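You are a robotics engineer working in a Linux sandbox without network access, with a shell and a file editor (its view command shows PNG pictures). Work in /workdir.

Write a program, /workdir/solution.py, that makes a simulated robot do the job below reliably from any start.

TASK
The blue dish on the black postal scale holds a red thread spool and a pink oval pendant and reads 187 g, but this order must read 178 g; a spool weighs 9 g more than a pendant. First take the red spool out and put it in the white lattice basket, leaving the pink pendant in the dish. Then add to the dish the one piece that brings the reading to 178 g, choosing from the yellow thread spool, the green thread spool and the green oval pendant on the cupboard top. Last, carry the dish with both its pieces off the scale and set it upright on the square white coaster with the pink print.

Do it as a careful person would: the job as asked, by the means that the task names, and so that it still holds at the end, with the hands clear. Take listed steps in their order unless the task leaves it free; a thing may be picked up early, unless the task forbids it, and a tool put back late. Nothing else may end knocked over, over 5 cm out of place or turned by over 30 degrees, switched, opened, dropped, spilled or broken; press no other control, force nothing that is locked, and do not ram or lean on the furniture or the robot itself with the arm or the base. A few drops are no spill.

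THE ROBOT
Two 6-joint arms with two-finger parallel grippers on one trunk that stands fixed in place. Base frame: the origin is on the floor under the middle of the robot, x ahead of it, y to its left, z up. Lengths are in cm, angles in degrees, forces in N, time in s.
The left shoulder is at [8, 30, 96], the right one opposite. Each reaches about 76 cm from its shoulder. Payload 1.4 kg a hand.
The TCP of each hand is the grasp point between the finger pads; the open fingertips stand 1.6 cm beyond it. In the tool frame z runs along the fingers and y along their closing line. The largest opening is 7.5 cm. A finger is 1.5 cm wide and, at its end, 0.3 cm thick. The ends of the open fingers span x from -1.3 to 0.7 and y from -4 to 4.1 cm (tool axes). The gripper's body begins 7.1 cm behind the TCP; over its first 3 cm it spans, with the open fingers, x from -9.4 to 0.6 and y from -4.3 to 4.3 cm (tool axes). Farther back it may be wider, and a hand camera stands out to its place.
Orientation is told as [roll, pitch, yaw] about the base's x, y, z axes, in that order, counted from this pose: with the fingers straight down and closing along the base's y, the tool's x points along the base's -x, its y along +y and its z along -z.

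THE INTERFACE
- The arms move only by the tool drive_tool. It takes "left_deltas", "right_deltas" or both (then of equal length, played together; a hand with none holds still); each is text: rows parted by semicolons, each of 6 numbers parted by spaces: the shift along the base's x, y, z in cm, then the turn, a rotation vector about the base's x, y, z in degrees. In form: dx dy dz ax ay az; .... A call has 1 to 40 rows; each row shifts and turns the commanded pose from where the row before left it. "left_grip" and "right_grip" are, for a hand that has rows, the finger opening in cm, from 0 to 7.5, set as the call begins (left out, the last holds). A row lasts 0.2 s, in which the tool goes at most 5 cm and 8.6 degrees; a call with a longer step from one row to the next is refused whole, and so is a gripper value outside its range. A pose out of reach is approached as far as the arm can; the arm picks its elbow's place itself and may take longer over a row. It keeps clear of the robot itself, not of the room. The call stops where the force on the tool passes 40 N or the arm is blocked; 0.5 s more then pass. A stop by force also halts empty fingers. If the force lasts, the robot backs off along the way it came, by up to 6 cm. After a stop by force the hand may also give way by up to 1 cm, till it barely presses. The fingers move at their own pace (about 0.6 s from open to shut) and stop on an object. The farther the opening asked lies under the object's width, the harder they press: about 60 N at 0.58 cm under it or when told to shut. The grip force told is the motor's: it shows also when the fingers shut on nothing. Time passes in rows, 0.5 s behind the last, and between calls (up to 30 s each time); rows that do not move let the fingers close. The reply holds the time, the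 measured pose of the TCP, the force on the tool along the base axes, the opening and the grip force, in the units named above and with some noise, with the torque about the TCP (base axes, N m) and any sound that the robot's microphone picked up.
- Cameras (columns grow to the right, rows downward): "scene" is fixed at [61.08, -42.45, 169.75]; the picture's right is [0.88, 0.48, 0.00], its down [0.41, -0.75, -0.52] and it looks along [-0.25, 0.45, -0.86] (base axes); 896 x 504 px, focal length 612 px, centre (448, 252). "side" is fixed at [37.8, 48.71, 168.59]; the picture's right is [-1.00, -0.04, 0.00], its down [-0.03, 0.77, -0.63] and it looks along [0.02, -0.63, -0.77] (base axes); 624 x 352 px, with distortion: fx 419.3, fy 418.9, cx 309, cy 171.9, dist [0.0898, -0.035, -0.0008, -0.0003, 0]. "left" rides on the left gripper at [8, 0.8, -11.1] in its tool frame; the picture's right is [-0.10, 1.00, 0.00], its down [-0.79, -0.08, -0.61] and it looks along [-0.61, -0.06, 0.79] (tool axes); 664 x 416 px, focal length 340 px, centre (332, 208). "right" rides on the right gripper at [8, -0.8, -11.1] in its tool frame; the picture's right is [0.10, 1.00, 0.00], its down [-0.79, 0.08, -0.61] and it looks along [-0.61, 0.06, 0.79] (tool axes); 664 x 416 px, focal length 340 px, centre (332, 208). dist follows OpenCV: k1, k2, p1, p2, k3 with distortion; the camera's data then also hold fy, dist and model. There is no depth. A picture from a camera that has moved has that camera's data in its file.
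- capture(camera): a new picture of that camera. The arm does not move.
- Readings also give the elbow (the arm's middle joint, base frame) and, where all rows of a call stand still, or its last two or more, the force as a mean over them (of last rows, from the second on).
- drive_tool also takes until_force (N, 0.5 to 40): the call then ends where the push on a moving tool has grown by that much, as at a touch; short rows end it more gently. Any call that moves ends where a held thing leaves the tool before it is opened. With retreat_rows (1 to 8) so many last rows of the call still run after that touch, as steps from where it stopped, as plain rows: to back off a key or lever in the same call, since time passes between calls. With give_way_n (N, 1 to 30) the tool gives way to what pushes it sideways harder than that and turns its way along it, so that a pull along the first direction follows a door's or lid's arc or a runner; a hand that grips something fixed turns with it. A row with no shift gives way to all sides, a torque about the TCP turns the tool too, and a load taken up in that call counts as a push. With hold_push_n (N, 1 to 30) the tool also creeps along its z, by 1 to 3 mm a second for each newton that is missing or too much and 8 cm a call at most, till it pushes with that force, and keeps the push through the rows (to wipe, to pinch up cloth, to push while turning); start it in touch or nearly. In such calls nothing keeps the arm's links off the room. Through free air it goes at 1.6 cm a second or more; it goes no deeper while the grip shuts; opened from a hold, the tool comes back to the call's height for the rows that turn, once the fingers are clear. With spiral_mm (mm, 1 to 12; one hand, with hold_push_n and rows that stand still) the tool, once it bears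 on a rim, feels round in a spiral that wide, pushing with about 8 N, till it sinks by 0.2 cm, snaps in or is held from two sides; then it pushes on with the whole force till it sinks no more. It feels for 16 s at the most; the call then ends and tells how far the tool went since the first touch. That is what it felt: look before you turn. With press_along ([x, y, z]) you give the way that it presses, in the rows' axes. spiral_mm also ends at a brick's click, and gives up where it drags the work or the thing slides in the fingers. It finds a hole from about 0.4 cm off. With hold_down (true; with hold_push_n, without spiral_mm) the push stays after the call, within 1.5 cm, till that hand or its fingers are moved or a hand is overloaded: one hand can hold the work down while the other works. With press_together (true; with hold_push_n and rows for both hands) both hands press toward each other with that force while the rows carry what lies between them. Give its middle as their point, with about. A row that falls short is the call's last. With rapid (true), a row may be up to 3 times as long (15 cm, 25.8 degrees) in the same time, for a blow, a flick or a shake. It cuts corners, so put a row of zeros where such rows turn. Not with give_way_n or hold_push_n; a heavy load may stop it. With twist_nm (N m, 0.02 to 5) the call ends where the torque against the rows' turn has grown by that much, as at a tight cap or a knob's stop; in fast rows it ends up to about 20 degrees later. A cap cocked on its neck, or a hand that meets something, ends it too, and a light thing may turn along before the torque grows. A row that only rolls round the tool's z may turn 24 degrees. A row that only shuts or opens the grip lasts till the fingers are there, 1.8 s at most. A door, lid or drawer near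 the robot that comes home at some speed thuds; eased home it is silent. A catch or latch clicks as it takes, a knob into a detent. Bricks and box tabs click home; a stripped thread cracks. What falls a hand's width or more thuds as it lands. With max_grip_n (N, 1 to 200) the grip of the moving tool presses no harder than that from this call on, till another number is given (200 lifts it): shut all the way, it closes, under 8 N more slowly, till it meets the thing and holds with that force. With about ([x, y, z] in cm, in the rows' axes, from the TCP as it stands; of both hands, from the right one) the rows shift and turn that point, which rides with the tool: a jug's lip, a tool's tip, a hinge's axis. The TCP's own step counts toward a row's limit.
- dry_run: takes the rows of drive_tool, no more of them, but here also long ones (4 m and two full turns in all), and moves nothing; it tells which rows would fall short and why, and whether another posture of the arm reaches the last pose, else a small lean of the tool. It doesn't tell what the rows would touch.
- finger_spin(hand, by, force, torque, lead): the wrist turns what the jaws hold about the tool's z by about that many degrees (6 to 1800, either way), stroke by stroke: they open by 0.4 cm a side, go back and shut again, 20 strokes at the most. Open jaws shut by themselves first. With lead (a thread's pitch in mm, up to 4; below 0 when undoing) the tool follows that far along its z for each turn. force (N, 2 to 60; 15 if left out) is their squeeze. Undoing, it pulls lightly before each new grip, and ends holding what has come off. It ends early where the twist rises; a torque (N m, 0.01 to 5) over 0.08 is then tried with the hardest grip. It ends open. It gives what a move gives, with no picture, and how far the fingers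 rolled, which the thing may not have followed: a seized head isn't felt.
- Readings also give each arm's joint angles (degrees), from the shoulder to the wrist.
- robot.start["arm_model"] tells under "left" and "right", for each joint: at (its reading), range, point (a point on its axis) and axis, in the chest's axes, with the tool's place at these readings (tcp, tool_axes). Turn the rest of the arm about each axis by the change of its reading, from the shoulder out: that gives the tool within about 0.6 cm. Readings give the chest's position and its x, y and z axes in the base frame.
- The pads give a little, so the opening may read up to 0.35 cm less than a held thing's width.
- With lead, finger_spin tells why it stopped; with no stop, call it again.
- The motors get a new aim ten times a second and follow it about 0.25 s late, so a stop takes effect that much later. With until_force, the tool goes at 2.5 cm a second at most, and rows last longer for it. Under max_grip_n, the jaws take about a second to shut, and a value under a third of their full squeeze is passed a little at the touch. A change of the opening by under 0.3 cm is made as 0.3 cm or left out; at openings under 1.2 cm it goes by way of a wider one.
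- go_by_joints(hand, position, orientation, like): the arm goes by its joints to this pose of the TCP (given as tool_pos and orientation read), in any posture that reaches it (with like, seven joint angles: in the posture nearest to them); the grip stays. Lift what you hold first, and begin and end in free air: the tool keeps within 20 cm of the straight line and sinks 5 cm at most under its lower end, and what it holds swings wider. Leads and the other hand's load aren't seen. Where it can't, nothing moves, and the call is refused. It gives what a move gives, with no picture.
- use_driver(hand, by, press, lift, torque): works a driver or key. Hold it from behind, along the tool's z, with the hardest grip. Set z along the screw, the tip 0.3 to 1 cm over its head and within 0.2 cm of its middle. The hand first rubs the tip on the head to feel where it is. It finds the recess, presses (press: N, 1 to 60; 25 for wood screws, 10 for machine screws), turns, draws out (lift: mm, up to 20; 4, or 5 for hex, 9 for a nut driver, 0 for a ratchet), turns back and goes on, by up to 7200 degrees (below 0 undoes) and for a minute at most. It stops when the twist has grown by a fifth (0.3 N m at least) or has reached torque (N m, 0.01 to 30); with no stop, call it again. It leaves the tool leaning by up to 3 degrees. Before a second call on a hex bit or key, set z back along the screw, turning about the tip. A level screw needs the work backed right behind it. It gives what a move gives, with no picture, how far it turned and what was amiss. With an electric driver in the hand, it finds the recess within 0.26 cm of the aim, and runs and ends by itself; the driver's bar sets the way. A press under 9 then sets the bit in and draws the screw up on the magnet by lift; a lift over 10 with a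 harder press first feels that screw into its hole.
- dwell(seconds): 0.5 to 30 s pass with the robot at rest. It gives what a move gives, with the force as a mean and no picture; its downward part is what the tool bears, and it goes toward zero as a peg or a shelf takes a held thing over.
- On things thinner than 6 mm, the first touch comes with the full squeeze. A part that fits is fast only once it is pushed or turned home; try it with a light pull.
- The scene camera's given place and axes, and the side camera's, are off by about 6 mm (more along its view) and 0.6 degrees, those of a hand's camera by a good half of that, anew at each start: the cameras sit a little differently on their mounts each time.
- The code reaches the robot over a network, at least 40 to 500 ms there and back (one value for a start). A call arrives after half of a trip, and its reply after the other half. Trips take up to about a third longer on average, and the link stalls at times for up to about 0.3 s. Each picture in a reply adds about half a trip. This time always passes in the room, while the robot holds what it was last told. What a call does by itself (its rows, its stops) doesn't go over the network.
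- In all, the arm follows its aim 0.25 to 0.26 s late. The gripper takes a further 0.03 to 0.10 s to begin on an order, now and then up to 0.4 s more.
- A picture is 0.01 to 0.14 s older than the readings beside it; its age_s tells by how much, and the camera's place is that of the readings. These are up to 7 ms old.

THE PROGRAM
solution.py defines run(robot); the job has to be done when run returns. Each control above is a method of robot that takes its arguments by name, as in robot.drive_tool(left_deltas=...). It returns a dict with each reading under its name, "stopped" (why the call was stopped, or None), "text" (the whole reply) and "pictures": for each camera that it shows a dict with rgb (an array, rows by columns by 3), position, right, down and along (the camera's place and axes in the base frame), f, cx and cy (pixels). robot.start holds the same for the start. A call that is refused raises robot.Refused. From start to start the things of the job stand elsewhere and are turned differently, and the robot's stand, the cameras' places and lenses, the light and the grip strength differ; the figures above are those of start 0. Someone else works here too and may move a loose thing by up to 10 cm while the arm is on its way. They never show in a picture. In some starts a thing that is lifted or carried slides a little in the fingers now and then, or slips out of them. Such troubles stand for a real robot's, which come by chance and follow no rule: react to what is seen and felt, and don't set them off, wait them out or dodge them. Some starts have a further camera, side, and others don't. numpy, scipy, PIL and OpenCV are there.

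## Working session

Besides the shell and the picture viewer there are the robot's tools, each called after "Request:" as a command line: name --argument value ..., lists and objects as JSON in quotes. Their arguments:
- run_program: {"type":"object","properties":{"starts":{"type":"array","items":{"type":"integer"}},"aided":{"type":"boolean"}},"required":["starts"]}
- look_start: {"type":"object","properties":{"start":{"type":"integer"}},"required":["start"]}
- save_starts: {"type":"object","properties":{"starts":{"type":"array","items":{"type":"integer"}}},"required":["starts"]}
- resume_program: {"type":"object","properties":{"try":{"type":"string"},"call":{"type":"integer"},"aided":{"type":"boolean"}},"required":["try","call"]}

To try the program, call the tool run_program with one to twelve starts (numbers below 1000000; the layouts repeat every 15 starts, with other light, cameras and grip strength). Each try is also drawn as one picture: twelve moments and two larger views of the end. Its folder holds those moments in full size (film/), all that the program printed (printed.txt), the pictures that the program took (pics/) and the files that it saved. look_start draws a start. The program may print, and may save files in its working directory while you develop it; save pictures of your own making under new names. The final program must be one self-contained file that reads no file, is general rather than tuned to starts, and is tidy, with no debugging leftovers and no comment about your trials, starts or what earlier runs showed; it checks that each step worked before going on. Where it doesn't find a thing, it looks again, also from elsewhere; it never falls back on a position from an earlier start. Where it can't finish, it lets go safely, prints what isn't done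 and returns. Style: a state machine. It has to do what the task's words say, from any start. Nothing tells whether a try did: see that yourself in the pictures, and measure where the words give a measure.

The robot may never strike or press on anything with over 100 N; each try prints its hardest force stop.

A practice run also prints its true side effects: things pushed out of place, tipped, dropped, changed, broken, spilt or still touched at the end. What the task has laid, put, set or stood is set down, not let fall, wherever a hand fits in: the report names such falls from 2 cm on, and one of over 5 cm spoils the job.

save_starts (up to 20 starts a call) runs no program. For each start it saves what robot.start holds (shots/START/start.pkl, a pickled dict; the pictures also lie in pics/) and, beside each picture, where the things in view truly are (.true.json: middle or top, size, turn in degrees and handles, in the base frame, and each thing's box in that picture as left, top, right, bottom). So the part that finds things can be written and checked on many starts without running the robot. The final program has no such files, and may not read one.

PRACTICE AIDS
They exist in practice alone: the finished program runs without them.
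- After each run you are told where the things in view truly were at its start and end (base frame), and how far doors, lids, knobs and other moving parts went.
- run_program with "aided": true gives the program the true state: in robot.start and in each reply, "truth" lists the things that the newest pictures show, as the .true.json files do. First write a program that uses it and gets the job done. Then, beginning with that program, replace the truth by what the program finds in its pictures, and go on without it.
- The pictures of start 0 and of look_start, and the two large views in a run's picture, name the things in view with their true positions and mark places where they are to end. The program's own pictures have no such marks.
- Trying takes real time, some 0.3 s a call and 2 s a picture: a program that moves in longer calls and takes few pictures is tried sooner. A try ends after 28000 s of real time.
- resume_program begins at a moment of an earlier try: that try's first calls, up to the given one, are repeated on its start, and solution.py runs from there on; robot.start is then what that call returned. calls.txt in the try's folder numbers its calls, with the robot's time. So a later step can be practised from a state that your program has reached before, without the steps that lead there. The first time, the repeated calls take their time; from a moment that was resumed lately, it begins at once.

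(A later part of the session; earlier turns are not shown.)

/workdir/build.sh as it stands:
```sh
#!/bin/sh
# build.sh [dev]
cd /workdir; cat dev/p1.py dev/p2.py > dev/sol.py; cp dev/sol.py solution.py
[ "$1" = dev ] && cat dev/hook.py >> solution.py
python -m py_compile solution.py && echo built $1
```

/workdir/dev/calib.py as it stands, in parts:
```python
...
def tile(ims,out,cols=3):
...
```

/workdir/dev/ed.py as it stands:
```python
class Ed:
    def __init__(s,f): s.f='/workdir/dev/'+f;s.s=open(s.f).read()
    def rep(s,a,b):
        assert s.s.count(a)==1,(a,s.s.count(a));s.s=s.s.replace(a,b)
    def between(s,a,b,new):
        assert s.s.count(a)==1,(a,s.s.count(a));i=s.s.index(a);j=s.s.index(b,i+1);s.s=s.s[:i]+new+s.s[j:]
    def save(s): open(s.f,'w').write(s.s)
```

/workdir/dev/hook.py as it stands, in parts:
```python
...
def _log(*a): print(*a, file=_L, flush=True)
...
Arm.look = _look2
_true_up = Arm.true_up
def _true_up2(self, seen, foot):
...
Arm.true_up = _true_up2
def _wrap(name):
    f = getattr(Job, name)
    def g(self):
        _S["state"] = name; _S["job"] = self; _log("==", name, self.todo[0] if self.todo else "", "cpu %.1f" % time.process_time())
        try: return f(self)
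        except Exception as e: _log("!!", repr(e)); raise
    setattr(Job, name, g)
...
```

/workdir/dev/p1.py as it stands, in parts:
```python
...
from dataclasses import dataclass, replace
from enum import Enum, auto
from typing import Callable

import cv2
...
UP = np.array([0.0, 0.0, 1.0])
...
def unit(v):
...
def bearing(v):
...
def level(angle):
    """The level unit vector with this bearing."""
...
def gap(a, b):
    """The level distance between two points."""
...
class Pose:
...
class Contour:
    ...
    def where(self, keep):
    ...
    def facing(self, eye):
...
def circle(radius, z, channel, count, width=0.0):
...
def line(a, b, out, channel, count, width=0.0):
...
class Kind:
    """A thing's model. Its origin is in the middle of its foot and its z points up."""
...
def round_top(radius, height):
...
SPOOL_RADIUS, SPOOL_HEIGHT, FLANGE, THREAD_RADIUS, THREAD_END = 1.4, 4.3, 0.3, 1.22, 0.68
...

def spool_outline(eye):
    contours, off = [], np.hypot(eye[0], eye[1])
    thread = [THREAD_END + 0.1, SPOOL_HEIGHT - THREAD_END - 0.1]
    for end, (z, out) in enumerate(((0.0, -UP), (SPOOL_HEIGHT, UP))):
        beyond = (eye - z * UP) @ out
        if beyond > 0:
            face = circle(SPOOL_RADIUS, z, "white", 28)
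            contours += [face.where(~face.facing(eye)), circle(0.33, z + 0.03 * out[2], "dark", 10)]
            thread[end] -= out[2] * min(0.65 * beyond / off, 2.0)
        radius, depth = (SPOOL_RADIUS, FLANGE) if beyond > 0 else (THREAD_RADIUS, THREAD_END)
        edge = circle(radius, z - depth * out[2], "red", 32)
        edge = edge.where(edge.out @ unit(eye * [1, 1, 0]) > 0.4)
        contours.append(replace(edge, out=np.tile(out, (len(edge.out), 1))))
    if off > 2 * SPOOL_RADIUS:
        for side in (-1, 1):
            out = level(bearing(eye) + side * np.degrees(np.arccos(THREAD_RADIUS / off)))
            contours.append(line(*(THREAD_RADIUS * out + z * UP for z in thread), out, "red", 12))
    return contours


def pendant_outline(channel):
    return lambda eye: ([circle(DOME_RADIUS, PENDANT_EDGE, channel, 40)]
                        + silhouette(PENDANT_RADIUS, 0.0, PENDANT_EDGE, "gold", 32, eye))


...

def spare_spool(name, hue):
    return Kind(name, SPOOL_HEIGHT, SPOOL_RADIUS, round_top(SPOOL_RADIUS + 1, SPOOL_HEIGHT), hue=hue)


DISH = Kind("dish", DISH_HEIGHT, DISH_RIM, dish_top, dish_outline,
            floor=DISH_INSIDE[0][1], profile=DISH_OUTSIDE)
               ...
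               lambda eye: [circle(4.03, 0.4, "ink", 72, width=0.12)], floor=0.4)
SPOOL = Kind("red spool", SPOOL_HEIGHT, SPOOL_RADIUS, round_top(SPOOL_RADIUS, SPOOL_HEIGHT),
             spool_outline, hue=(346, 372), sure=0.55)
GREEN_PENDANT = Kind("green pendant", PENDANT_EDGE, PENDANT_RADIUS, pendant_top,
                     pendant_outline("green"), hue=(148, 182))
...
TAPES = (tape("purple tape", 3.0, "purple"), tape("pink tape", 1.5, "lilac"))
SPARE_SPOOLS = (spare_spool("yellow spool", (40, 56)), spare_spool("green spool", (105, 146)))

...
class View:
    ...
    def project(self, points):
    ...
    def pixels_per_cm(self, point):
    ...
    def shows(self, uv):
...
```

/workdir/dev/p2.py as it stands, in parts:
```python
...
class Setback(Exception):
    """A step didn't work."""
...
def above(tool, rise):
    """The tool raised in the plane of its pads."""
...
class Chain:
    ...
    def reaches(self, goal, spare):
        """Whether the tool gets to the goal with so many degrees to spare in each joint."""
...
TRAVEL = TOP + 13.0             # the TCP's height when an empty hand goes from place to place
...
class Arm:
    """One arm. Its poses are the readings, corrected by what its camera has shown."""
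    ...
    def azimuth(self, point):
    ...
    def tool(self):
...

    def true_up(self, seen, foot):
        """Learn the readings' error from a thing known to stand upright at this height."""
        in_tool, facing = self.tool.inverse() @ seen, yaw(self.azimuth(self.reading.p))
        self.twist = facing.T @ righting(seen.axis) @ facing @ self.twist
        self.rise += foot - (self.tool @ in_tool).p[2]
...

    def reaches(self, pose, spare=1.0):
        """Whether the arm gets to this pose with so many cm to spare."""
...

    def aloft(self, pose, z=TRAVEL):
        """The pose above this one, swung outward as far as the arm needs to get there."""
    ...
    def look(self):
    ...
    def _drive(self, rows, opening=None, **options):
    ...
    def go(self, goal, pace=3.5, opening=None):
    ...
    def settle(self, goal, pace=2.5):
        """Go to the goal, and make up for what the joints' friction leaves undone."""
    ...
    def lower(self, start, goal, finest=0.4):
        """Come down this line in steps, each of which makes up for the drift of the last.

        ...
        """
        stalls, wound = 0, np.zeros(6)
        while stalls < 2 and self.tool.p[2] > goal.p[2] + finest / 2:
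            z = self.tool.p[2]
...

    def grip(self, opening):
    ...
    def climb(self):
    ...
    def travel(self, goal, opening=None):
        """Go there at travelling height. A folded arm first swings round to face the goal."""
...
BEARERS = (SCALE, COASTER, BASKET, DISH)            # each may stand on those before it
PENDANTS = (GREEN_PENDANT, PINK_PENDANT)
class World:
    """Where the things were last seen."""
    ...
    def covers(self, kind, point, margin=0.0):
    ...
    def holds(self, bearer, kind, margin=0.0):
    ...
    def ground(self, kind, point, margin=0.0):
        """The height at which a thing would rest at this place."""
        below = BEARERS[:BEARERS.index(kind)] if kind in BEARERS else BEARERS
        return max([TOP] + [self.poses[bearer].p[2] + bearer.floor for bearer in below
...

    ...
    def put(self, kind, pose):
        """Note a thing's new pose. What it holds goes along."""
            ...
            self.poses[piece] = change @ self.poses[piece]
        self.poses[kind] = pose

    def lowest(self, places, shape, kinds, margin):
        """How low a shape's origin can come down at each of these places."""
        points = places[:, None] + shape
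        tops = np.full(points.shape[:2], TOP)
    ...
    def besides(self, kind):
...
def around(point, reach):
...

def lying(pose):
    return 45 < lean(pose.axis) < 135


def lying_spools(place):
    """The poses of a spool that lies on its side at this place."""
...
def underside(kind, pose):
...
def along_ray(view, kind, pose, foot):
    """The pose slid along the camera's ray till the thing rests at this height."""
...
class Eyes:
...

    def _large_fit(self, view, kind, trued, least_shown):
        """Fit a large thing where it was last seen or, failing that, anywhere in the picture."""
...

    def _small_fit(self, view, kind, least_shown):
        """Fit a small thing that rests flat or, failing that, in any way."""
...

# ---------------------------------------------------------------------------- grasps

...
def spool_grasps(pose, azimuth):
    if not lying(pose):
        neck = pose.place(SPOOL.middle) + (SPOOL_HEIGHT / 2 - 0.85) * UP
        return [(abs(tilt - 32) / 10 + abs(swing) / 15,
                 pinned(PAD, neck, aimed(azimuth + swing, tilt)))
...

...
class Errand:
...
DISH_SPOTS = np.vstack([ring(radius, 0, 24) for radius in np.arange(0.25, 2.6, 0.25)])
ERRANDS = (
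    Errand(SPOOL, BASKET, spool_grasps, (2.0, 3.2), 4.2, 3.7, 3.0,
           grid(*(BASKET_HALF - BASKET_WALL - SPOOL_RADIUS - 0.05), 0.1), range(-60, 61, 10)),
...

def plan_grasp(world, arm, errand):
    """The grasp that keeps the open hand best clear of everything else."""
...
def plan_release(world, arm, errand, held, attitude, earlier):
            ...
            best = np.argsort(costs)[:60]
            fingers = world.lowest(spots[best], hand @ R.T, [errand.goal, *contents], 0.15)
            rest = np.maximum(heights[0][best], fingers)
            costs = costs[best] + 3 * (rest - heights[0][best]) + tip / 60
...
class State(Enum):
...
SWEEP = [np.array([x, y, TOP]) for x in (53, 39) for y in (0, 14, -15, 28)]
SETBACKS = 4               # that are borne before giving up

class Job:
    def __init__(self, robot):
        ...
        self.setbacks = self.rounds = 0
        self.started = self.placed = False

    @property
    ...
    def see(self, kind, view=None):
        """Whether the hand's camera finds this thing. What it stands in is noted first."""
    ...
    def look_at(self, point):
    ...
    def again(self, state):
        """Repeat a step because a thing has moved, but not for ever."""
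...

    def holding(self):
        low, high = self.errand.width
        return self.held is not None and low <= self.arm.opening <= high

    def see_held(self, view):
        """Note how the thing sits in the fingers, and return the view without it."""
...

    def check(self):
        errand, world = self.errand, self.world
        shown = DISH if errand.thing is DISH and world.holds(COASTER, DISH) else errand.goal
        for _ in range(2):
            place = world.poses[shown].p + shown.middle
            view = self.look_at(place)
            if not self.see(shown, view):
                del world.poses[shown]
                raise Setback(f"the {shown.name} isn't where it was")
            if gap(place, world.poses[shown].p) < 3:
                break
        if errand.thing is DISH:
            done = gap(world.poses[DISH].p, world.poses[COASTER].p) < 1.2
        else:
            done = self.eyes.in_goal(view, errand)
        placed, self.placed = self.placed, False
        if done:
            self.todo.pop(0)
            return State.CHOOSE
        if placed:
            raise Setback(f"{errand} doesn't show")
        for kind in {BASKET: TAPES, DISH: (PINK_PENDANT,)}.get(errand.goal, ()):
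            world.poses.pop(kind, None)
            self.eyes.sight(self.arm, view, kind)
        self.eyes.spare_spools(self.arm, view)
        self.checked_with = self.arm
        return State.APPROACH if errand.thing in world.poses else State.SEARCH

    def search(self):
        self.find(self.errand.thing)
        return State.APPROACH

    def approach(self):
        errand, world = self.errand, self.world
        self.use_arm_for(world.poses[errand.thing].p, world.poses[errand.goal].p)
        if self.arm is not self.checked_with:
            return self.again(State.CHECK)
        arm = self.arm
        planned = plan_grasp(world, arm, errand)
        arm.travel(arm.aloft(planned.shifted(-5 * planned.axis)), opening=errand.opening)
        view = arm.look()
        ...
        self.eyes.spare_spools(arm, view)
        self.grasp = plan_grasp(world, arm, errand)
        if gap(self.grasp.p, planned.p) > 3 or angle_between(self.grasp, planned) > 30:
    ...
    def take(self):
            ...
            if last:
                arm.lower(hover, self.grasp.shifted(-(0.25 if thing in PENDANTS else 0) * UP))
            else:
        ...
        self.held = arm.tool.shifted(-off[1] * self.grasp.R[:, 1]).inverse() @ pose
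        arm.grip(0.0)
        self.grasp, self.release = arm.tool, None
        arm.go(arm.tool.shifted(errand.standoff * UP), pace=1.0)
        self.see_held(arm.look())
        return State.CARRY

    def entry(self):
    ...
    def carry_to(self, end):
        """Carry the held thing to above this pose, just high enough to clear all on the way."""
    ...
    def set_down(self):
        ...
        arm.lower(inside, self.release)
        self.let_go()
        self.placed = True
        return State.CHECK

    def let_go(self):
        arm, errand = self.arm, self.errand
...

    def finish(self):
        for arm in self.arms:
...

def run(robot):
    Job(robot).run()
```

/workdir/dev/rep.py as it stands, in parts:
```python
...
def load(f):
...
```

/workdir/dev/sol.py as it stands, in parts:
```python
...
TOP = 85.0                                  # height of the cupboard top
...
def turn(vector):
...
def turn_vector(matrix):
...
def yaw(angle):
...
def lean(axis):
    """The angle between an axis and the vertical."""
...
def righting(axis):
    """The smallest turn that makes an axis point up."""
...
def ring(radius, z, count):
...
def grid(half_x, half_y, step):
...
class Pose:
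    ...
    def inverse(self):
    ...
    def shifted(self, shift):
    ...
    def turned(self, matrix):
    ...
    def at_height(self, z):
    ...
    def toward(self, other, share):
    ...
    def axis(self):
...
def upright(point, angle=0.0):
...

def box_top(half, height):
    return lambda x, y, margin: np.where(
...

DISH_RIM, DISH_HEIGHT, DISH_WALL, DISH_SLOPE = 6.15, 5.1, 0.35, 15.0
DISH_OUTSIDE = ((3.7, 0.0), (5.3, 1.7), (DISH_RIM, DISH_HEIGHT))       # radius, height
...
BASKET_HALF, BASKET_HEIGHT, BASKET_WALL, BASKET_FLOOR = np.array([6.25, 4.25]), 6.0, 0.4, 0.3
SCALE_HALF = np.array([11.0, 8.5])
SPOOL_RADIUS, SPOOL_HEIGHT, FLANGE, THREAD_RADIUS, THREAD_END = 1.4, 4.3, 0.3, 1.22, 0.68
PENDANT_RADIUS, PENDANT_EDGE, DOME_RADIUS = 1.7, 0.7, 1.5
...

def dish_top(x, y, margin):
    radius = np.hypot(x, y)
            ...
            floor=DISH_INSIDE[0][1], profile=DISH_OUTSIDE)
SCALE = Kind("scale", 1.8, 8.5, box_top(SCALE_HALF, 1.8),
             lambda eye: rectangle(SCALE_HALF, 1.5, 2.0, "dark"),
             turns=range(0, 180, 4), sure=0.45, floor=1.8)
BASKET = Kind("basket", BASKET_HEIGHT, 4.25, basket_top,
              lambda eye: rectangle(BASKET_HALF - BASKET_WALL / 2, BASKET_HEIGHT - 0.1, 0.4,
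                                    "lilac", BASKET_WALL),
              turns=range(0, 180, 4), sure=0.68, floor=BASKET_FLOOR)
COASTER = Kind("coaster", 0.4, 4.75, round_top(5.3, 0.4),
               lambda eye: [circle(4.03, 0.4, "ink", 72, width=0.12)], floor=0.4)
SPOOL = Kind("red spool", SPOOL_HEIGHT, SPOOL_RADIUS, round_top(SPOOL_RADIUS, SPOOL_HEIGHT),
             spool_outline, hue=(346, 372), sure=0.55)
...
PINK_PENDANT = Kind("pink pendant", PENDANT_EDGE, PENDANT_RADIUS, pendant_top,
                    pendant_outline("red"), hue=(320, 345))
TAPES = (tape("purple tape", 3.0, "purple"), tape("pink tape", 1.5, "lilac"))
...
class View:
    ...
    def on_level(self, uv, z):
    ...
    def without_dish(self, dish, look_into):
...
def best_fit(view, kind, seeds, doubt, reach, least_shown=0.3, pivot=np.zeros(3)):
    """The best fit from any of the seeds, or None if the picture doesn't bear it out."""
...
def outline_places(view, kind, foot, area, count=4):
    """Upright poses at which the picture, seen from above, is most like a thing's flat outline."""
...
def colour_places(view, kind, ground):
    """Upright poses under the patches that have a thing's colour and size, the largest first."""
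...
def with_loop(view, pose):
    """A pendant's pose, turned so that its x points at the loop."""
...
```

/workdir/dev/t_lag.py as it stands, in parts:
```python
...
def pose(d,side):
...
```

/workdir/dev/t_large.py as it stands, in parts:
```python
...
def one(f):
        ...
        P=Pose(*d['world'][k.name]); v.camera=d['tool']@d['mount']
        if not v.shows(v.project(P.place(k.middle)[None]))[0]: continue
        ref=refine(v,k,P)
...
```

```bash
cd /workdir/dev; python - <<'E'
from ed import Ed
e=Ed('p1.py')
e.between("def spool_outline(eye):","def pendant_outline(channel):",'''def spool_outline(channel, eye):
    contours, off = [], np.hypot(eye[0], eye[1])
    thread = [THREAD_END + 0.1, SPOOL_HEIGHT - THREAD_END - 0.1]
    for end, (z, out) in enumerate(((0.0, -UP), (SPOOL_HEIGHT, UP))):
        beyond = (eye - z * UP) @ out
        if beyond > 0:
            face = circle(SPOOL_RADIUS, z, "white", 28)
            contours += [face.where(~face.facing(eye)), circle(0.33, z + 0.03 * out[2], "dark", 10)]
            thread[end] -= out[2] * min(0.65 * beyond / off, 2.0)
        radius, depth = (SPOOL_RADIUS, FLANGE) if beyond > 0 else (THREAD_RADIUS, THREAD_END)
        edge = circle(radius, z - depth * out[2], channel, 32)
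        edge = edge.where(edge.out @ unit(eye * [1, 1, 0]) > 0.4)
        contours.append(replace(edge, out=np.tile(out, (len(edge.out), 1))))
    if off > 2 * SPOOL_RADIUS:
        for side in (-1, 1):
            out = level(bearing(eye) + side * np.degrees(np.arccos(THREAD_RADIUS / off)))
            contours.append(line(*(THREAD_RADIUS * out + z * UP for z in thread), out, channel, 12))
    return contours


''')
e.between("def spare_spool(name, hue):","DISH = Kind(",'''def spool(name, channel, hue):
    return Kind(name, SPOOL_HEIGHT, SPOOL_RADIUS, round_top(SPOOL_RADIUS + 0.5, SPOOL_HEIGHT),
                partial(spool_outline, channel), hue=hue, sure=0.55)


''')
e.between('SPOOL = Kind("red spool"','GREEN_PENDANT = Kind','SPOOL = spool("red spool", "red", (346, 372))\n')
e.rep('(spare_spool("yellow spool", (40, 56)), spare_spool("green spool", (105, 146)))','(spool("yellow spool", "gold", (40, 56)), spool("green spool", "green", (105, 146)))')
e.rep("from enum import Enum, auto\n","from enum import Enum, auto\nfrom functools import partial\n")
e.save()
E
cd ..; ./build.sh dev; cd dev
cat > t_spare.py <<'E'
from rep import *
import collections
C=collections.Counter(); bad=[]
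for f in sorted(glob.glob('../runs/00[78]_start*/v*_left.pkl')):
    d=load(f); v=d['view']
    if d['state'] not in ('check','approach','search'): continue
    w=World(); w.poses={k:Pose(*d['world'][k.name]) for k in BEARERS if k.name in d['world']}
    sc=w.poses[DISH].p if w.poses[DISH].p[2]>86 else None
    e=object.__new__(Eyes); e.world=w
    T=[np.array(t['centre']) for t in d['truth'] if 'spool' in t['name'] and t['centre'][1]>15]
    for k in SPARE_SPOOLS:
        t=[c for c in T if (c[0]<50)==(k is SPARE_SPOOLS[0])]
        inview=bool(t) and v.shows(v.project(t[0][None]))[0] and v.pixels_per_cm(t[0])>10
        s=e._small_fit(v,k,.45)
        r='none' if not s else 'ok' if t and gap(s.pose.p,t[0])<3.5 else 'wrong'
        C[k.name,inview,r]+=1
        if r=='wrong' or (inview and r=='none'): bad.append((k.name,r,f[8:],s and (s.pose.p,s.share)))
print(sorted(C.items())); [print(b) for b in bad[:14]]
E
python t_spare.py
```

```text
built dev
[(('green spool', np.False_, 'none'), 38), (('green spool', np.False_, 'ok'), 6), (('green spool', np.True_, 'none'), 2), (('green spool', np.True_, 'ok'), 39), (('yellow spool', np.False_, 'none'), 68), (('yellow spool', np.False_, 'ok'), 1), (('yellow spool', np.False_, 'wrong'), 8), (('yellow spool', np.True_, 'none'), 1), (('yellow spool', np.True_, 'ok'), 7)]
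('green spool', 'none', '007_start1/v013_left.pkl', None)
('yellow spool', 'wrong', '007_start5/v022_left.pkl', (array([70.13, 10.92, 84.55]), np.float64(0.5833333333333334)))
('yellow spool', 'wrong', '007_start5/v024_left.pkl', (array([69.53,  8.88, 85.93]), np.float64(0.6388888888888888)))
('yellow spool', 'wrong', '007_start6/v023_left.pkl', (array([73.48,  1.66, 85.37]), np.float64(0.6590909090909091)))
('green spool', 'none', '007_start7/v015_left.pkl', None)
('yellow spool', 'wrong', '007_start7/v023_left.pkl', (array([75.88,  1.13, 84.47]), np.float64(0.5555555555555556)))
('yellow spool', 'wrong', '008_start10/v030_left.pkl', (array([73.27,  4.77, 84.88]), np.float64(0.7446808510638298)))
('yellow spool', 'none', '008_start13/v023_left.pkl', None)
('yellow spool', 'wrong', '008_start14/v021_left.pkl', (array([68.44,  9.09, 85.32]), np.float64(0.5753424657534246)))
('yellow spool', 'wrong', '008_start20/v013_left.pkl', (array([68.04, 12.  , 84.12]), np.float64(0.5774647887323944)))
('yellow spool', 'wrong', '008_start20/v021_left.pkl', (array([68.88, 11.03, 84.77]), np.float64(0.6301369863013698)))
```

```bash
cd /workdir/dev; export OMP_NUM_THREADS=1 OPENBLAS_NUM_THREADS=1; sed -i "s/if not v.shows(v.project(P.place(k.middle)\[None\]))\[0\]: continue/if not v.shows(v.project(P.place(k.middle)[None]))[0] or np.linalg.norm(P.p-v.camera.p)>36: continue/" t_large.py; python t_large.py | head -1
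python - <<'E'
from ed import Ed
e=Ed('p2.py')
e.between("        searches = [(known.p[2], around(known.p, 4))] if known else []","    def _small_fit",'''        doubt = [2, 2, rise, tilt, tilt, 10]
        if known:
            seeds = [known] + [known.shifted(offset) for offset in ring(1.6, 0, 6)]
            seeds += outline_places(view, kind, known.p[2], around(known.p, 4))
            seen = best_fit(view, kind, seeds, doubt, 1.0, least_shown)
            if kind is SCALE or seen and seen.share > 0.75:
                return seen
        for foot in (TOP + SCALE.height, TOP) if kind is DISH else (TOP,):
            area = around(view.on_level(view.centre - [0, 80], foot), 22)
            seeds = outline_places(view, kind, foot, area)
            seeds += [seeds[0].shifted(offset) for offset in ring(1.6, 0, 6)] if seeds else []
            other = best_fit(view, kind, seeds, doubt, 1.0, least_shown=0.55)
            if other and not (known and seen and seen.merit > other.merit - 0.1):
                return other
        return seen if known else None

''')
e.save()
E
cd ..; ./build.sh dev; cd dev; python t_large.py
```

```text
[(('basket', 'none'), 7), (('basket', 'ok'), 77), (('basket', 'rough'), 15), (('basket', 'wrong'), 5), (('coaster', 'ok'), 84), (('dish', 'none'), 3), (('dish', 'ok'), 281), (('dish', 'rough'), 8)] t 0.036279731450000054
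built dev
[(('basket', 'none'), 1), (('basket', 'ok'), 87), (('basket', 'rough'), 12), (('basket', 'wrong'), 4), (('coaster', 'ok'), 84), (('dish', 'ok'), 292)] t 0.06716078162291668
basket wrong 007_start1/v011_right.pkl 0.85 1.0
basket none 007_start9/v033_left.pkl 0 0
basket wrong 007_start9/v033_left.pkl 0.72 0.92
basket wrong 008_start10/v022_left.pkl 0.81 0.82
basket wrong 008_start10/v022_left.pkl 0.76 0.82
```

```bash
cd /workdir/runs; for r in 007_start* 008_start*; do echo "$r $(grep 'plan release' $r/log.txt | sed 's/.*held \(\[[^]]*\]\).*/\1/' | tr -s ' ' | tr '\n' ' ')"; done | cut -c1-260; grep -h -i "stop\|sound\|heard\|slip" 00[678]*/log.txt | cut -c1-250 | head; grep -c "^== approach" 00[78]*/log.txt
```

```text
007_start1 [1.73 0.01 3.07] [ 1.7 -0.01 3.08] [ 1.69 -0.01 3.09] [ 0.01 -0.01 2.14] [ 0.31 -0. 1.74] [ 0.32 -0. 1.74] [ 2.35 -4.66 4.19] [ 2.36 -4.68 4.19] [ 2.34 -4.7 4.21] 
007_start4 [1.68 0.04 3.27] [1.67 0.01 3.28] [1.65 0.01 3.3 ] [0.09 0.03 2.01] [0.09 0.03 2.01] [0.1 0.04 2. ] [ 0.97 -4.64 4.92] [ 1. -4.65 4.88] [ 1. -4.65 4.88] 
007_start5 [1.83 0.04 3.68] [1.75 0.01 3.66] [ 1.73 -0. 3.67] [ 0.03 -0. 1.85] [0.04 0. 1.85] [0.04 0. 1.85] [ 0.88 -4.66 4.87] [ 0.9 -4.66 4.84] [ 0.9 -4.59 4.76] 
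007_start6 [ 1.66 -0.01 3.84] [ 1.63 -0. 3.84] [ 1.6 -0. 3.85] [-0.18 -0. 1.97] [-0.18 0. 1.96] [-0.18 -0. 1.96] [ 1.01 -4.61 5.06] [ 1.3 -4.63 5. ] [ 1.31 -4.56 4.94] 
007_start7 [1.8 0.06 3.64] [1.78 0.06 3.65] [1.76 0.07 3.66] [ 0.03 -0.02 2.23] [ 0.03 -0.04 2.22] [ 0.04 -0.03 2.22] [ 1.78 -4.66 4.69] [ 1.78 -4.67 4.69] [ 1.8 -4.65 4.66] 
007_start9 [1.56 0.02 3.55] [1.52 0.01 3.56] [1.51 0. 3.57] [-0.15 -0.01 1.59] [-0.15 -0. 1.6 ] [-0.15 0.01 1.61] [ 2.91 -4.66 4.21] [ 2.83 -4.69 4.3 ] [ 2.82 -4.68 4.3 ] 
008_start10 [1.54 0.02 3.96] [1.54 0.01 3.96] [1.53 0.01 3.97] 
008_start11 [1.58 0.01 3.93] [1.55 0.01 3.94] [1.53 0.01 3.95] [ 0.04 -0.01 1.8 ] [ 0.04 -0.01 1.79] [ 0.05 -0.01 1.8 ] [ 0.95 -4.66 4.79] [ 0.93 -4.64 4.76] [ 0.93 -4.63 4.75] 
008_start12 [1.78 0.07 3.61] [1.76 0.08 3.62] [1.74 0.09 3.63] [0.23 0.02 1.91] [0.23 0.02 1.91] [0.23 0.02 1.91] [ 1.02 -4.66 4.82] [ 1.03 -4.58 4.7 ] [ 1.04 -4.57 4.69] 
008_start13 [ 1.4 -0.02 4.09] [ 1.39 -0.03 4.1 ] [ 1.37 -0.02 4.11] [ 0.12 -0.01 1.73] [ 0.12 -0.01 1.73] [ 0.12 -0.01 1.73] [ 1.1 -4.63 5.15] [ 1.08 -4.62 5.11] [ 1.09 -4.61 5.1 ] 
008_start14 [1.44 0.03 3.83] [1.4 0.01 3.82] [1.39 0.02 3.83] [0.22 0. 1.72] [0.22 0.01 1.73] [0.22 0.01 1.73] [ 0.87 -4.71 5.13] [ 0.91 -4.64 5.03] [ 0.94 -4.64 5. ] 
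008_start20 [1.48 0.04 4. ] [1.46 0.04 4.01] [1.45 0.04 4. ] [ 0.05 -0.01 1.78] [ 0.04 -0.01 1.77] [ 0.04 -0.01 1.77] [ 0.98 -4.62 5.02] [ 1. -4.65 5.01] [ 1.01 -4.65 5.01] 
007_start1/log.txt:3
007_start4/log.txt:3
007_start5/log.txt:4
007_start6/log.txt:4
007_start7/log.txt:4
007_start9/log.txt:7
008_start10/log.txt:6
008_start11/log.txt:6
008_start12/log.txt:3
008_start13/log.txt:4
008_start14/log.txt:4
008_start20/log.txt:4
```

```bash
cd /workdir/runs; sed -n '/== take the green/,/== carry the green/p' 008_start11/log.txt | cut -c1-175 | tail -22; sed -n '/== set_down the dish/,/== check/p' 008_start12/log.txt | cut -c1-175 | tail -14; grep -h "grip': 0.0" 008*/log.txt | sed 's/.* w //' | cut -c1-12 | tr '\n' ';'
```

```text
== take the green pendant in the dish cpu 5.2
#74 t101.6 l 5 d [ 0.   -0.04 -3.  ] 3deg -> [50.16 12.91 95.4 ] F [-5.8, 3.3, -2.5] w 5.39 0.1 {'until_force': 20.0}  
#75 t103.6 l 5 d [-0.01 -0.05 -3.  ] 3deg -> [50.32 12.85 92.29] F [6.7, -2.6, 1.8] w 5.39 0.0 {'until_force': 20.0}  
#76 t105.0 l 3 d [-0.12 -0.01 -1.57] 2deg -> [50.19 12.9  90.64] F [-4.8, 0.7, 0.0] w 5.39 0.1 {'until_force': 20.0}  
#77 t106.0 l 2 d [-0.03 -0.04 -1.  ] 1deg -> [50.17 12.93 89.63] F [-8.9, 2.7, -1.3] w 5.39 0.0 {'until_force': 20.0}  
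   lowered, off [0.03 0.09 0.49] 0.7deg
#78 capture v019_left
   fit green pendant [50.27 12.67 84.85] lean 0.3 share 0.81 shown 1.00 err [-0.53  0.27 -0.2 ] true tilt 0
#79 t107.8 l 3 d [-0.05 -0.15 -1.64] 1deg -> [50.06 12.92 87.86] F [-12.5, 4.5, -1.9] w 5.39 0.1 {'until_force': 20.0}  
#80 t108.8 l 2 d [ 0.04 -0.13 -0.73] 0deg -> [50.21 12.74 87.33] F [-2.0, 1.2, 1.1] w 5.39 0.1 {'until_force': 20.0}  
#81 t109.8 l 1 d [-0.07 -0.01 -0.47] 0deg -> [50.12 12.7  86.74] F [9.5, -2.9, 3.2] w 5.39 0.0 {'until_force': 20.0}  
#82 t110.7 l 1 d [-0.01  0.02 -0.4 ] 0deg -> [50.11 12.71 86.7 ] F [9.3, -3.1, 6.1] w 5.39 0.0 {'until_force': 20.0}  
#83 t111.5 l 1 d [ 0.    0.01 -0.4 ] 0deg -> [50.12 12.75 86.67] F [1.1, 0.0, 5.0] w 5.39 0.1 {'until_force': 20.0}  
#84 t112.5 l 2 d [ 0.   -0.02  0.53] 0deg -> [50.07 12.68 86.68] F [-5.8, 2.6, -0.4] w 5.39 0.1   
   lowered, off [-0.04 -0.05  0.28] 0.6deg
#85 capture v020_left
   fit green pendant [50.26 12.45 84.83] lean 0.7 share 0.83 shown 1.00 err [-0.54  0.05 -0.22] true tilt 0
#86 t114.3 l 1 d [0. 0. 0.] 0deg -> [50.13 12.64 86.69] F [4.4, -1.3, 2.9] w 3.25 51.2 {'left_grip': 0.0}  
#87 t115.8 l 4 d [0.  0.  2.5] 0deg -> [50.05 12.68 88.65] F [-11.8, 4.8, -2.4] w 3.25 51.6   
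#88 capture v021_left
   fit green pendant [50.27 12.55 86.78] lean 0.3 share 0.82 shown 0.90 err [-0.53  0.05 -0.27] true tilt 0
== carry the green pendant in the dish cpu 5.4
   plan release [52.64 21.46 89.12] heading 33 az -10 lean 21 held [ 1.04 -4.57  4.69] [-6.53 20.69 34.87] foot [-0.   0.   0.4]
#117 t148.4 l 2 d [-0.19 -0.27 -0.88] 0deg -> [52.95 21.35 91.49] F [-2.1, 1.3, -0.9] w 0.52 52.3 {'until_force': 20.0}  
#118 t149.6 l 2 d [-0.22  0.08 -0.8 ] 1deg -> [52.73 21.45 90.71] F [6.2, -0.6, 0.2] w 0.52 51.7 {'until_force': 20.0}  
#119 t150.6 l 2 d [-0.06  0.01 -0.8 ] 0deg -> [52.65 21.47 90.  ] F [5.0, -0.2, 0.0] w 0.52 52.1 {'until_force': 20.0}  
   lowered, off [ 0.01  0.01 -0.14] 0.3deg
#120 t151.6 l 1 d [-0.01 -0.01 -0.58] 0deg -> [52.56 21.45 89.65] F [-1.6, 1.1, -1.0] w 0.52 51.5 {'until_force': 20.0}  
#121 t152.5 l 1 d [ 0.05  0.01 -0.4 ] 0deg -> [52.68 21.45 89.6 ] F [-0.7, 0.4, -0.3] w 0.52 52.4 {'until_force': 20.0}  
#122 t153.3 l 1 d [-0.03  0.01 -0.4 ] 0deg -> [52.7  21.45 89.33] F [1.1, 0.5, 1.1] w 0.52 52.4 {'until_force': 20.0}  
#123 t154.3 l 1 d [-0.04  0.01 -0.4 ] 0deg -> [52.57 21.48 88.8 ] F [-10.3, 1.0, -0.9] w 0.52 52.2 {'until_force': 20.0}  
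   lowered, off [-0.07  0.02 -0.04] 0.1deg
#124 t155.3 l 1 d [0. 0. 0.] 0deg -> [52.74 21.46 88.94] F [-5.0, 0.4, -1.2] w 3.51 0.0 {'left_grip': 3.5}  
#125 t157.7 l 8 d [-0.54  0.82  4.5 ] 0deg -> [52.57 21.92 92.46] F [-4.5, 0.2, -2.9] w 3.51 0.1   
#126 t159.2 l 4 d [0.   0.   5.26] 0deg -> [52.61 21.93 98.3 ] F [-4.0, 0.7, -2.6] w 3.51 0.1   
== check the dish on the coaster cpu 6.3
2.65 59.0 {';2.67 51.7 {';3.25 51.2 {';0.5 52.4 {'l;2.64 51.9 {';3.22 51.9 {';0.52 52.2 {';2.67 54.3 {';3.24 54.6 {';0.59 54.1 {';2.67 56.5 {';3.23 56.9 {';0.55 57.0 {';2.66 53.2 {';3.24 52.9 {';0.48 53.0 {';
```

```bash
cd /workdir/dev; python - <<'E'
from ed import Ed
e=Ed('p1.py')
e.rep("SCALE_HALF = np.array([11.0, 8.5])\n","SCALE_HALF, SCALE_HEIGHT, TARE_BUTTON = np.array([11.0, 8.5]), 1.8, np.array([8.6, 5.5])\n")
e.between("def box_top(half, height):","DISH_RIM, DISH_HEIGHT","")
e.rep("def dish_top(x, y, margin):",'''def scale_top(x, y, margin):
    """The button counts as a bump to keep off, at both ends as the outline doesn't tell them apart."""
    beyond = np.maximum(abs(x) - SCALE_HALF[0], abs(y) - SCALE_HALF[1])
    button = np.hypot(*(np.sign(x) * v - at for v, at in zip((x, y), TARE_BUTTON)))
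    return np.select([button < 1.1 + margin, beyond < margin], [SCALE_HEIGHT + 0.5, SCALE_HEIGHT], -np.inf)


def dish_top(x, y, margin):''')
e.rep('SCALE = Kind("scale", 1.8, 8.5, box_top(SCALE_HALF, 1.8),','SCALE = Kind("scale", SCALE_HEIGHT, 8.5, scale_top,')
e.rep("sure=0.45, floor=1.8)","sure=0.45, floor=SCALE_HEIGHT)")
e.save()

e=Ed('p2.py')
e.between("    def true_up(self, seen, foot):","    def reaches(self, pose, spare=1.0):",'''    def true_tilt(self, seen):
        """Learn the readings' error from a thing known to stand upright. Gives its new pose."""
        in_tool, facing = self.tool.inverse() @ seen, yaw(self.azimuth(self.reading.p))
        self.twist, self.trued = facing.T @ righting(seen.axis) @ facing @ self.twist, True
        return self.tool @ in_tool

    def true_height(self, seen, sunk):
        """Likewise from a thing that seems to have sunk so far into what it rests on."""
        self.rise += sunk
        return seen.shifted(sunk * UP)

''')
e.rep("while stalls < 2 and","while stalls < 3 and")
e.rep("""        below = BEARERS[:BEARERS.index(kind)]""","""        if kind is DISH and SCALE not in self.poses:
            return TOP + SCALE.floor
        below = BEARERS[:BEARERS.index(kind)]""")
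e.rep("""        self.poses[kind] = pose

""","""        self.poses[kind] = pose
        if kind is DISH:
            self.poses.setdefault(SCALE, upright(pose.p).at_height(TOP))

""")
e.rep("def lying(pose):",'''def scattered(poses):
    """The poses, and more of them around the first."""
    return poses + [pose.shifted(offset) for pose in poses[:1] for offset in ring(1.6, 0, 6)]


def lying(pose):''')
e.between("    def _large_fit(self, view, kind, trued, least_shown):","# ---------------------------------------------------------------------------- grasps",'''    def _large_fit(self, view, kind, doubt, least_shown):
        """Fit a large thing where it was last seen or, failing that, anywhere in the picture."""
        known, near = self.world.poses.get(kind), None
        if known:
            seeds = [known] + outline_places(view, kind, known.p[2], around(known.p, 4))
            near = best_fit(view, kind, scattered(seeds), doubt, 1.0, least_shown)
            if kind is SCALE or near and near.share > 0.75:
                return near
        for foot in (TOP + SCALE.floor, TOP) if kind is DISH else (TOP,):
            area = around(view.on_level(view.centre - [0, 80], foot), 22)
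            far = best_fit(view, kind, scattered(outline_places(view, kind, foot, area)), doubt, 1.0, 0.55)
            if far and far.share > 0.75:
                return far
        return near

    def _sight_large(self, arm, view, kind, least_shown):
        rise, tilt = (0.5, 1.5) if arm.trued else (1.2, 4.0)
        seen = self._large_fit(view, kind, [2, 2, rise, tilt, tilt, 10], least_shown)
        if kind is DISH and arm.trued and not (seen and seen.share > 0.7):
            aslant = self._large_fit(view, kind, [2, 2, 1.5, 12, 12, 10], least_shown)
            if aslant and lean(aslant.pose.axis) > 6 and (not seen or aslant.share > seen.share + 0.15):
                return aslant.pose
        if not seen:
            return None
        feet = [self.world.ground(kind, seen.pose.p, margin) for margin in (-1.5, 1.5)]
        foot = min(feet, key=lambda z: abs(z - seen.pose.p[2]))
        if kind is SCALE or seen.shown < 0.55 or seen.share < 0.7:
            return along_ray(view, kind, seen.pose.turned(righting(seen.pose.axis)), foot)
        pose = arm.true_tilt(seen.pose)
        return arm.true_height(pose, foot - pose.p[2])

    def _small_fit(self, view, kind, near):
        """Fit a small thing that rests flat or, failing that, in any way."""
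        world, known = self.world, self.world.poses.get(kind)
        if kind.hue:
            places = colour_places(view, kind, world.ground)
        else:
            basket = world.poses[BASKET].p
            places = outline_places(view, kind, basket[2] + BASKET_FLOOR, around(basket, 4.5))
        places = [pose for pose in places + [known] * bool(known)
                  if near is None or gap(pose.p, near) < 14][:5]
        fallen = [pose for place in places for pose in lying_spools(place)] * (kind is SPOOL)
        for seeds, rise, tilt in ((places, 0.25, 1), (fallen, 0.3, 4), ((places + fallen), 1.0, 12)):
            seen = best_fit(view, kind, seeds, [2, 2, rise, tilt, tilt, 20], 0.7)
            if seen or not kind.hue:
                return seen
        return None

    def _sight_small(self, arm, view, kind, least_shown, near):
        seen, world = self._small_fit(view, kind, near), self.world
        if not seen or seen.shown < least_shown:
            return None
        pose = seen.pose.turned(righting(seen.pose.axis)) if lean(seen.pose.axis) < 5 else seen.pose
        pose = with_loop(view, pose) if kind in PENDANTS else pose
        middle = pose.place(kind.middle)
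        sunk = world.ground(kind, middle) - underside(kind, pose)
        if near is None and abs(sunk) < 1 and not any(world.covers(b, middle) for b in (DISH, BASKET)):
            return arm.true_height(pose, sunk)
        return pose

    def sight(self, arm, view, kind, least_shown=0.45, near=None):
        """Find a thing in a hand's view, note it, and true the arm by it."""
        view.camera = arm.tool @ arm.mount
        if kind is not DISH and DISH in self.world.poses:
            view = view.without_dish(self.world.poses[DISH], look_into=kind not in BEARERS)
        if kind in BEARERS:
            pose = self._sight_large(arm, view, kind, least_shown)
        else:
            pose = self._sight_small(arm, view, kind, least_shown, near)
        if pose:
            self.world.put(kind, pose)
        return bool(pose)

    def sight_neighbours(self, arm, view, kind):
        """Note what stands near a thing and could be in the hand's way."""
        place = self.world.poses[kind].p
        if kind not in BEARERS and not self.world.holds(DISH, kind) and self.world.holds(SCALE, kind, 6.0):
            self.sight(arm, view, SCALE)
        for other in (PINK_PENDANT,) if self.world.holds(DISH, kind) else SPARE_SPOOLS:
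            self.sight(arm, view, other, near=place)

    def in_goal(self, view, errand):
        """Whether a patch of the thing's colour shows inside its goal."""
        margin = -1.2 if errand.goal is DISH else -BASKET_WALL
        return any(self.world.covers(errand.goal, place.p, margin)
                   for place in colour_places(view, errand.thing, self.world.ground))


''')
e.rep("""        neck = pose.place(SPOOL.middle) + (SPOOL_HEIGHT / 2 - 0.85) * UP
""","""        neck = pose.place(SPOOL.middle) + (SPOOL_HEIGHT / 2 - 0.85) * np.sign(pose.axis[2]) * pose.axis
""")
e.rep("""            fingers = world.lowest(spots[best], hand @ R.T, [errand.goal, *contents], 0.15)
""","""            fingers = world.lowest(spots[best], hand @ R.T, world.besides(errand.thing), 0.15)
""")
e.rep("""        self.started = self.placed = False
""","""        self.started = self.lifted = self.placed = False
""")
e.between("    def holding(self):","    def see_held(self, view):",'''    def holding(self):
        return self.held is not None and self.arm.opening > 0.15

''')
e.between("    def check(self):","    def search(self):",'''    def check(self):
        errand, world, arm = self.errand, self.world, self.arm
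        shown = DISH if errand.thing is DISH and world.holds(COASTER, DISH, 5.0) else errand.goal
        for _ in range(2):
            place = world.poses[shown].p + shown.middle
            view = self.look_at(place)
            if not self.see(shown, view):
                del world.poses[shown]
                raise Setback(f"the {shown.name} isn't where it was")
            if gap(place, world.poses[shown].p) < 3:
                break
        placed, self.placed = self.placed, False
        if self.lifted and (self.on_coaster(view) if errand.thing is DISH
                            else self.eyes.in_goal(view, errand)):
            self.todo.pop(0)
            self.lifted = False
            return State.CHOOSE
        if placed:
            raise Setback(f"{errand} doesn't show")
        for kind in {BASKET: TAPES, DISH: (PINK_PENDANT,), COASTER: SPARE_SPOOLS}[errand.goal]:
            world.poses.pop(kind, None)
            self.eyes.sight(arm, view, kind, near=place)
        self.checked_with = arm
        return State.SEARCH

    def on_coaster(self, view):
        """Whether the dish stands on the coaster. Pieces that lie beside it become errands."""
        world = self.world
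        self.eyes.sight(self.arm, view, COASTER, least_shown=0.55)
        dish = world.poses[DISH]
        for errand in FILLINGS:
            if (not self.eyes.in_goal(view, errand) and self.eyes.sight(self.arm, view, errand.thing)
                    and not world.holds(DISH, errand.thing) and errand not in self.todo):
                self.todo.append(errand)
        return gap(dish.p, world.poses[COASTER].p) < 1.8 and lean(dish.axis) < 6

''')
e.between("ERRANDS = (\n","def plan_grasp",'''FILLINGS = tuple(Errand(kind, DISH, pendant_grasps, (2.8, 3.9), 5.4, 4.2, 2.5,
                        DISH_SPOTS, range(-120, 121, 10)) for kind in PENDANTS)
ERRANDS = (
    Errand(SPOOL, BASKET, spool_grasps, (2.0, 3.2), 4.2, 3.7, 3.0,
           grid(*(BASKET_HALF - BASKET_WALL - SPOOL_RADIUS - 0.15), 0.1), range(-60, 61, 10)),
    FILLINGS[0],
    Errand(DISH, COASTER, dish_grasps, (0.15, 1.5), 4.0, 3.5, 3.5,
           np.zeros((1, 3)), range(-24, 25, 6)))


''')
e.between("        arm.travel(arm.aloft(planned.shifted(-5 * planned.axis))","        self.grasp = plan_grasp(world, arm, errand)",'''        back = (TRAVEL - planned.p[2]) / planned.axis[2]
        arm.travel(arm.aloft(planned.shifted(back * planned.axis)), opening=errand.opening)
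        view = arm.look()
        if not self.see(errand.thing, view):
            raise Setback(f"the {errand.thing.name} isn't where it was")
        self.eyes.sight_neighbours(arm, view, errand.thing)
''')
e.rep("-(0.25 if thing in PENDANTS else 0) * UP","-(0.6 if thing in PENDANTS else 0) * UP")
e.between("        arm.grip(0.0)\n","        arm.go(arm.tool.shifted(errand.standoff * UP), pace=1.0)",'''        arm.grip(0.0)
        if not errand.width[0] <= arm.opening <= errand.width[1]:
            self.let_go(errand.opening)
            return self.again(State.APPROACH)
        self.grasp, self.release, self.lifted = arm.tool, None, True
''')
e.rep("""        self.let_go()
        self.placed = True""","""        self.let_go(errand.release)
        self.placed = True""")
e.between("    def let_go(self):","    def finish(self):",'''    def let_go(self, opening):
        arm, errand = self.arm, self.errand
        self.world.put(errand.thing, arm.tool @ self.held)
        arm.grip(opening)
        self.held = None
        arm.go(above(arm.tool, errand.standoff + 1), pace=1.0)
        arm.climb()

    def recover(self):
        """Put a held thing back or, if that has failed too, straight down."""
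        arm, world = self.arm, self.world
        if self.held:
            thing, pose = self.errand.thing, arm.tool @ self.held
            fall = (underside(thing, pose) - world.ground(thing, pose.p)) * UP
            if self.holding():
                origin, self.grasp = self.grasp, None
                if origin:
                    self.carry_to(origin)
                spot = origin or arm.tool.shifted(-fall)
                arm.lower(spot, spot)
                self.let_go(self.errand.release)
            else:
                world.put(thing, pose.shifted(-fall).turned(righting(pose.axis)))
        self.held, self.placed = None, False
        return State.SURVEY if self.setbacks < SETBACKS else State.FINISH

''')
e.rep("SETBACKS = 4  ","SETBACKS = 6  ")
e.save()

e=Ed('hook.py')
e.between("_true_up = Arm.true_up","def _wrap(name):",'''_true_h = Arm.true_height
def _true_h2(self, seen, sunk):
    r = _true_h(self, seen, sunk); _log("   twist", turn_vector(self.twist), "rise %.2f" % self.rise); return r
Arm.true_height = _true_h2
''')
e.rep("def run(robot):\n",'''_FAULTS = ()
def _faults(robot):
    rng = np.random.default_rng(int(abs(sum(robot.start["pictures"]["scene"]["position"])) * 1000)); left = set(_FAULTS); carry_to = Job.carry_to
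    def dropping(self, end):
        thing, arm = self.errand.thing, self.arm
        if thing.name in left:
            left.discard(thing.name); share = rng.uniform(0, 0.8); z = max(arm.tool.p[2], end.p[2] + (0 if thing is DISH else 1.5))
            arm.settle(arm.aloft(arm.tool, z)); mid = arm.aloft(arm.tool.toward(end, share).at_height(z), z)
            if thing is not DISH: mid = mid.turned(turn(rng.uniform(0, 30) * level(arm.azimuth(mid.p) - 90)))
            arm.settle(mid); arm.grip(arm.opening + 1.2); arm._drive(np.zeros((4, 6))); arm.grip(0.0); _log("!! DROPPED", thing.name, "%.2f" % share, arm.tool.p)
            raise Setback("dropped")
        return carry_to(self, end)
    Job.carry_to = dropping
def run(robot):
    _faults(robot)
''')
e.save()
E
cat > ../build.sh <<'E'
#!/bin/sh
# build.sh [dev] ['"red spool","dish"']  (second argument: things to drop on purpose, dev only)
cd /workdir; cat dev/p1.py dev/p2.py > dev/sol.py; cp dev/sol.py solution.py
[ "$1" = dev ] && sed "s/^_FAULTS = ()/_FAULTS = [$2]/" dev/hook.py >> solution.py
python -m py_compile solution.py && echo built $1 $2
E
cd ..; ./build.sh dev '"red spool","green pendant","dish"'
```

```text
built dev "red spool","green pendant","dish"
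```

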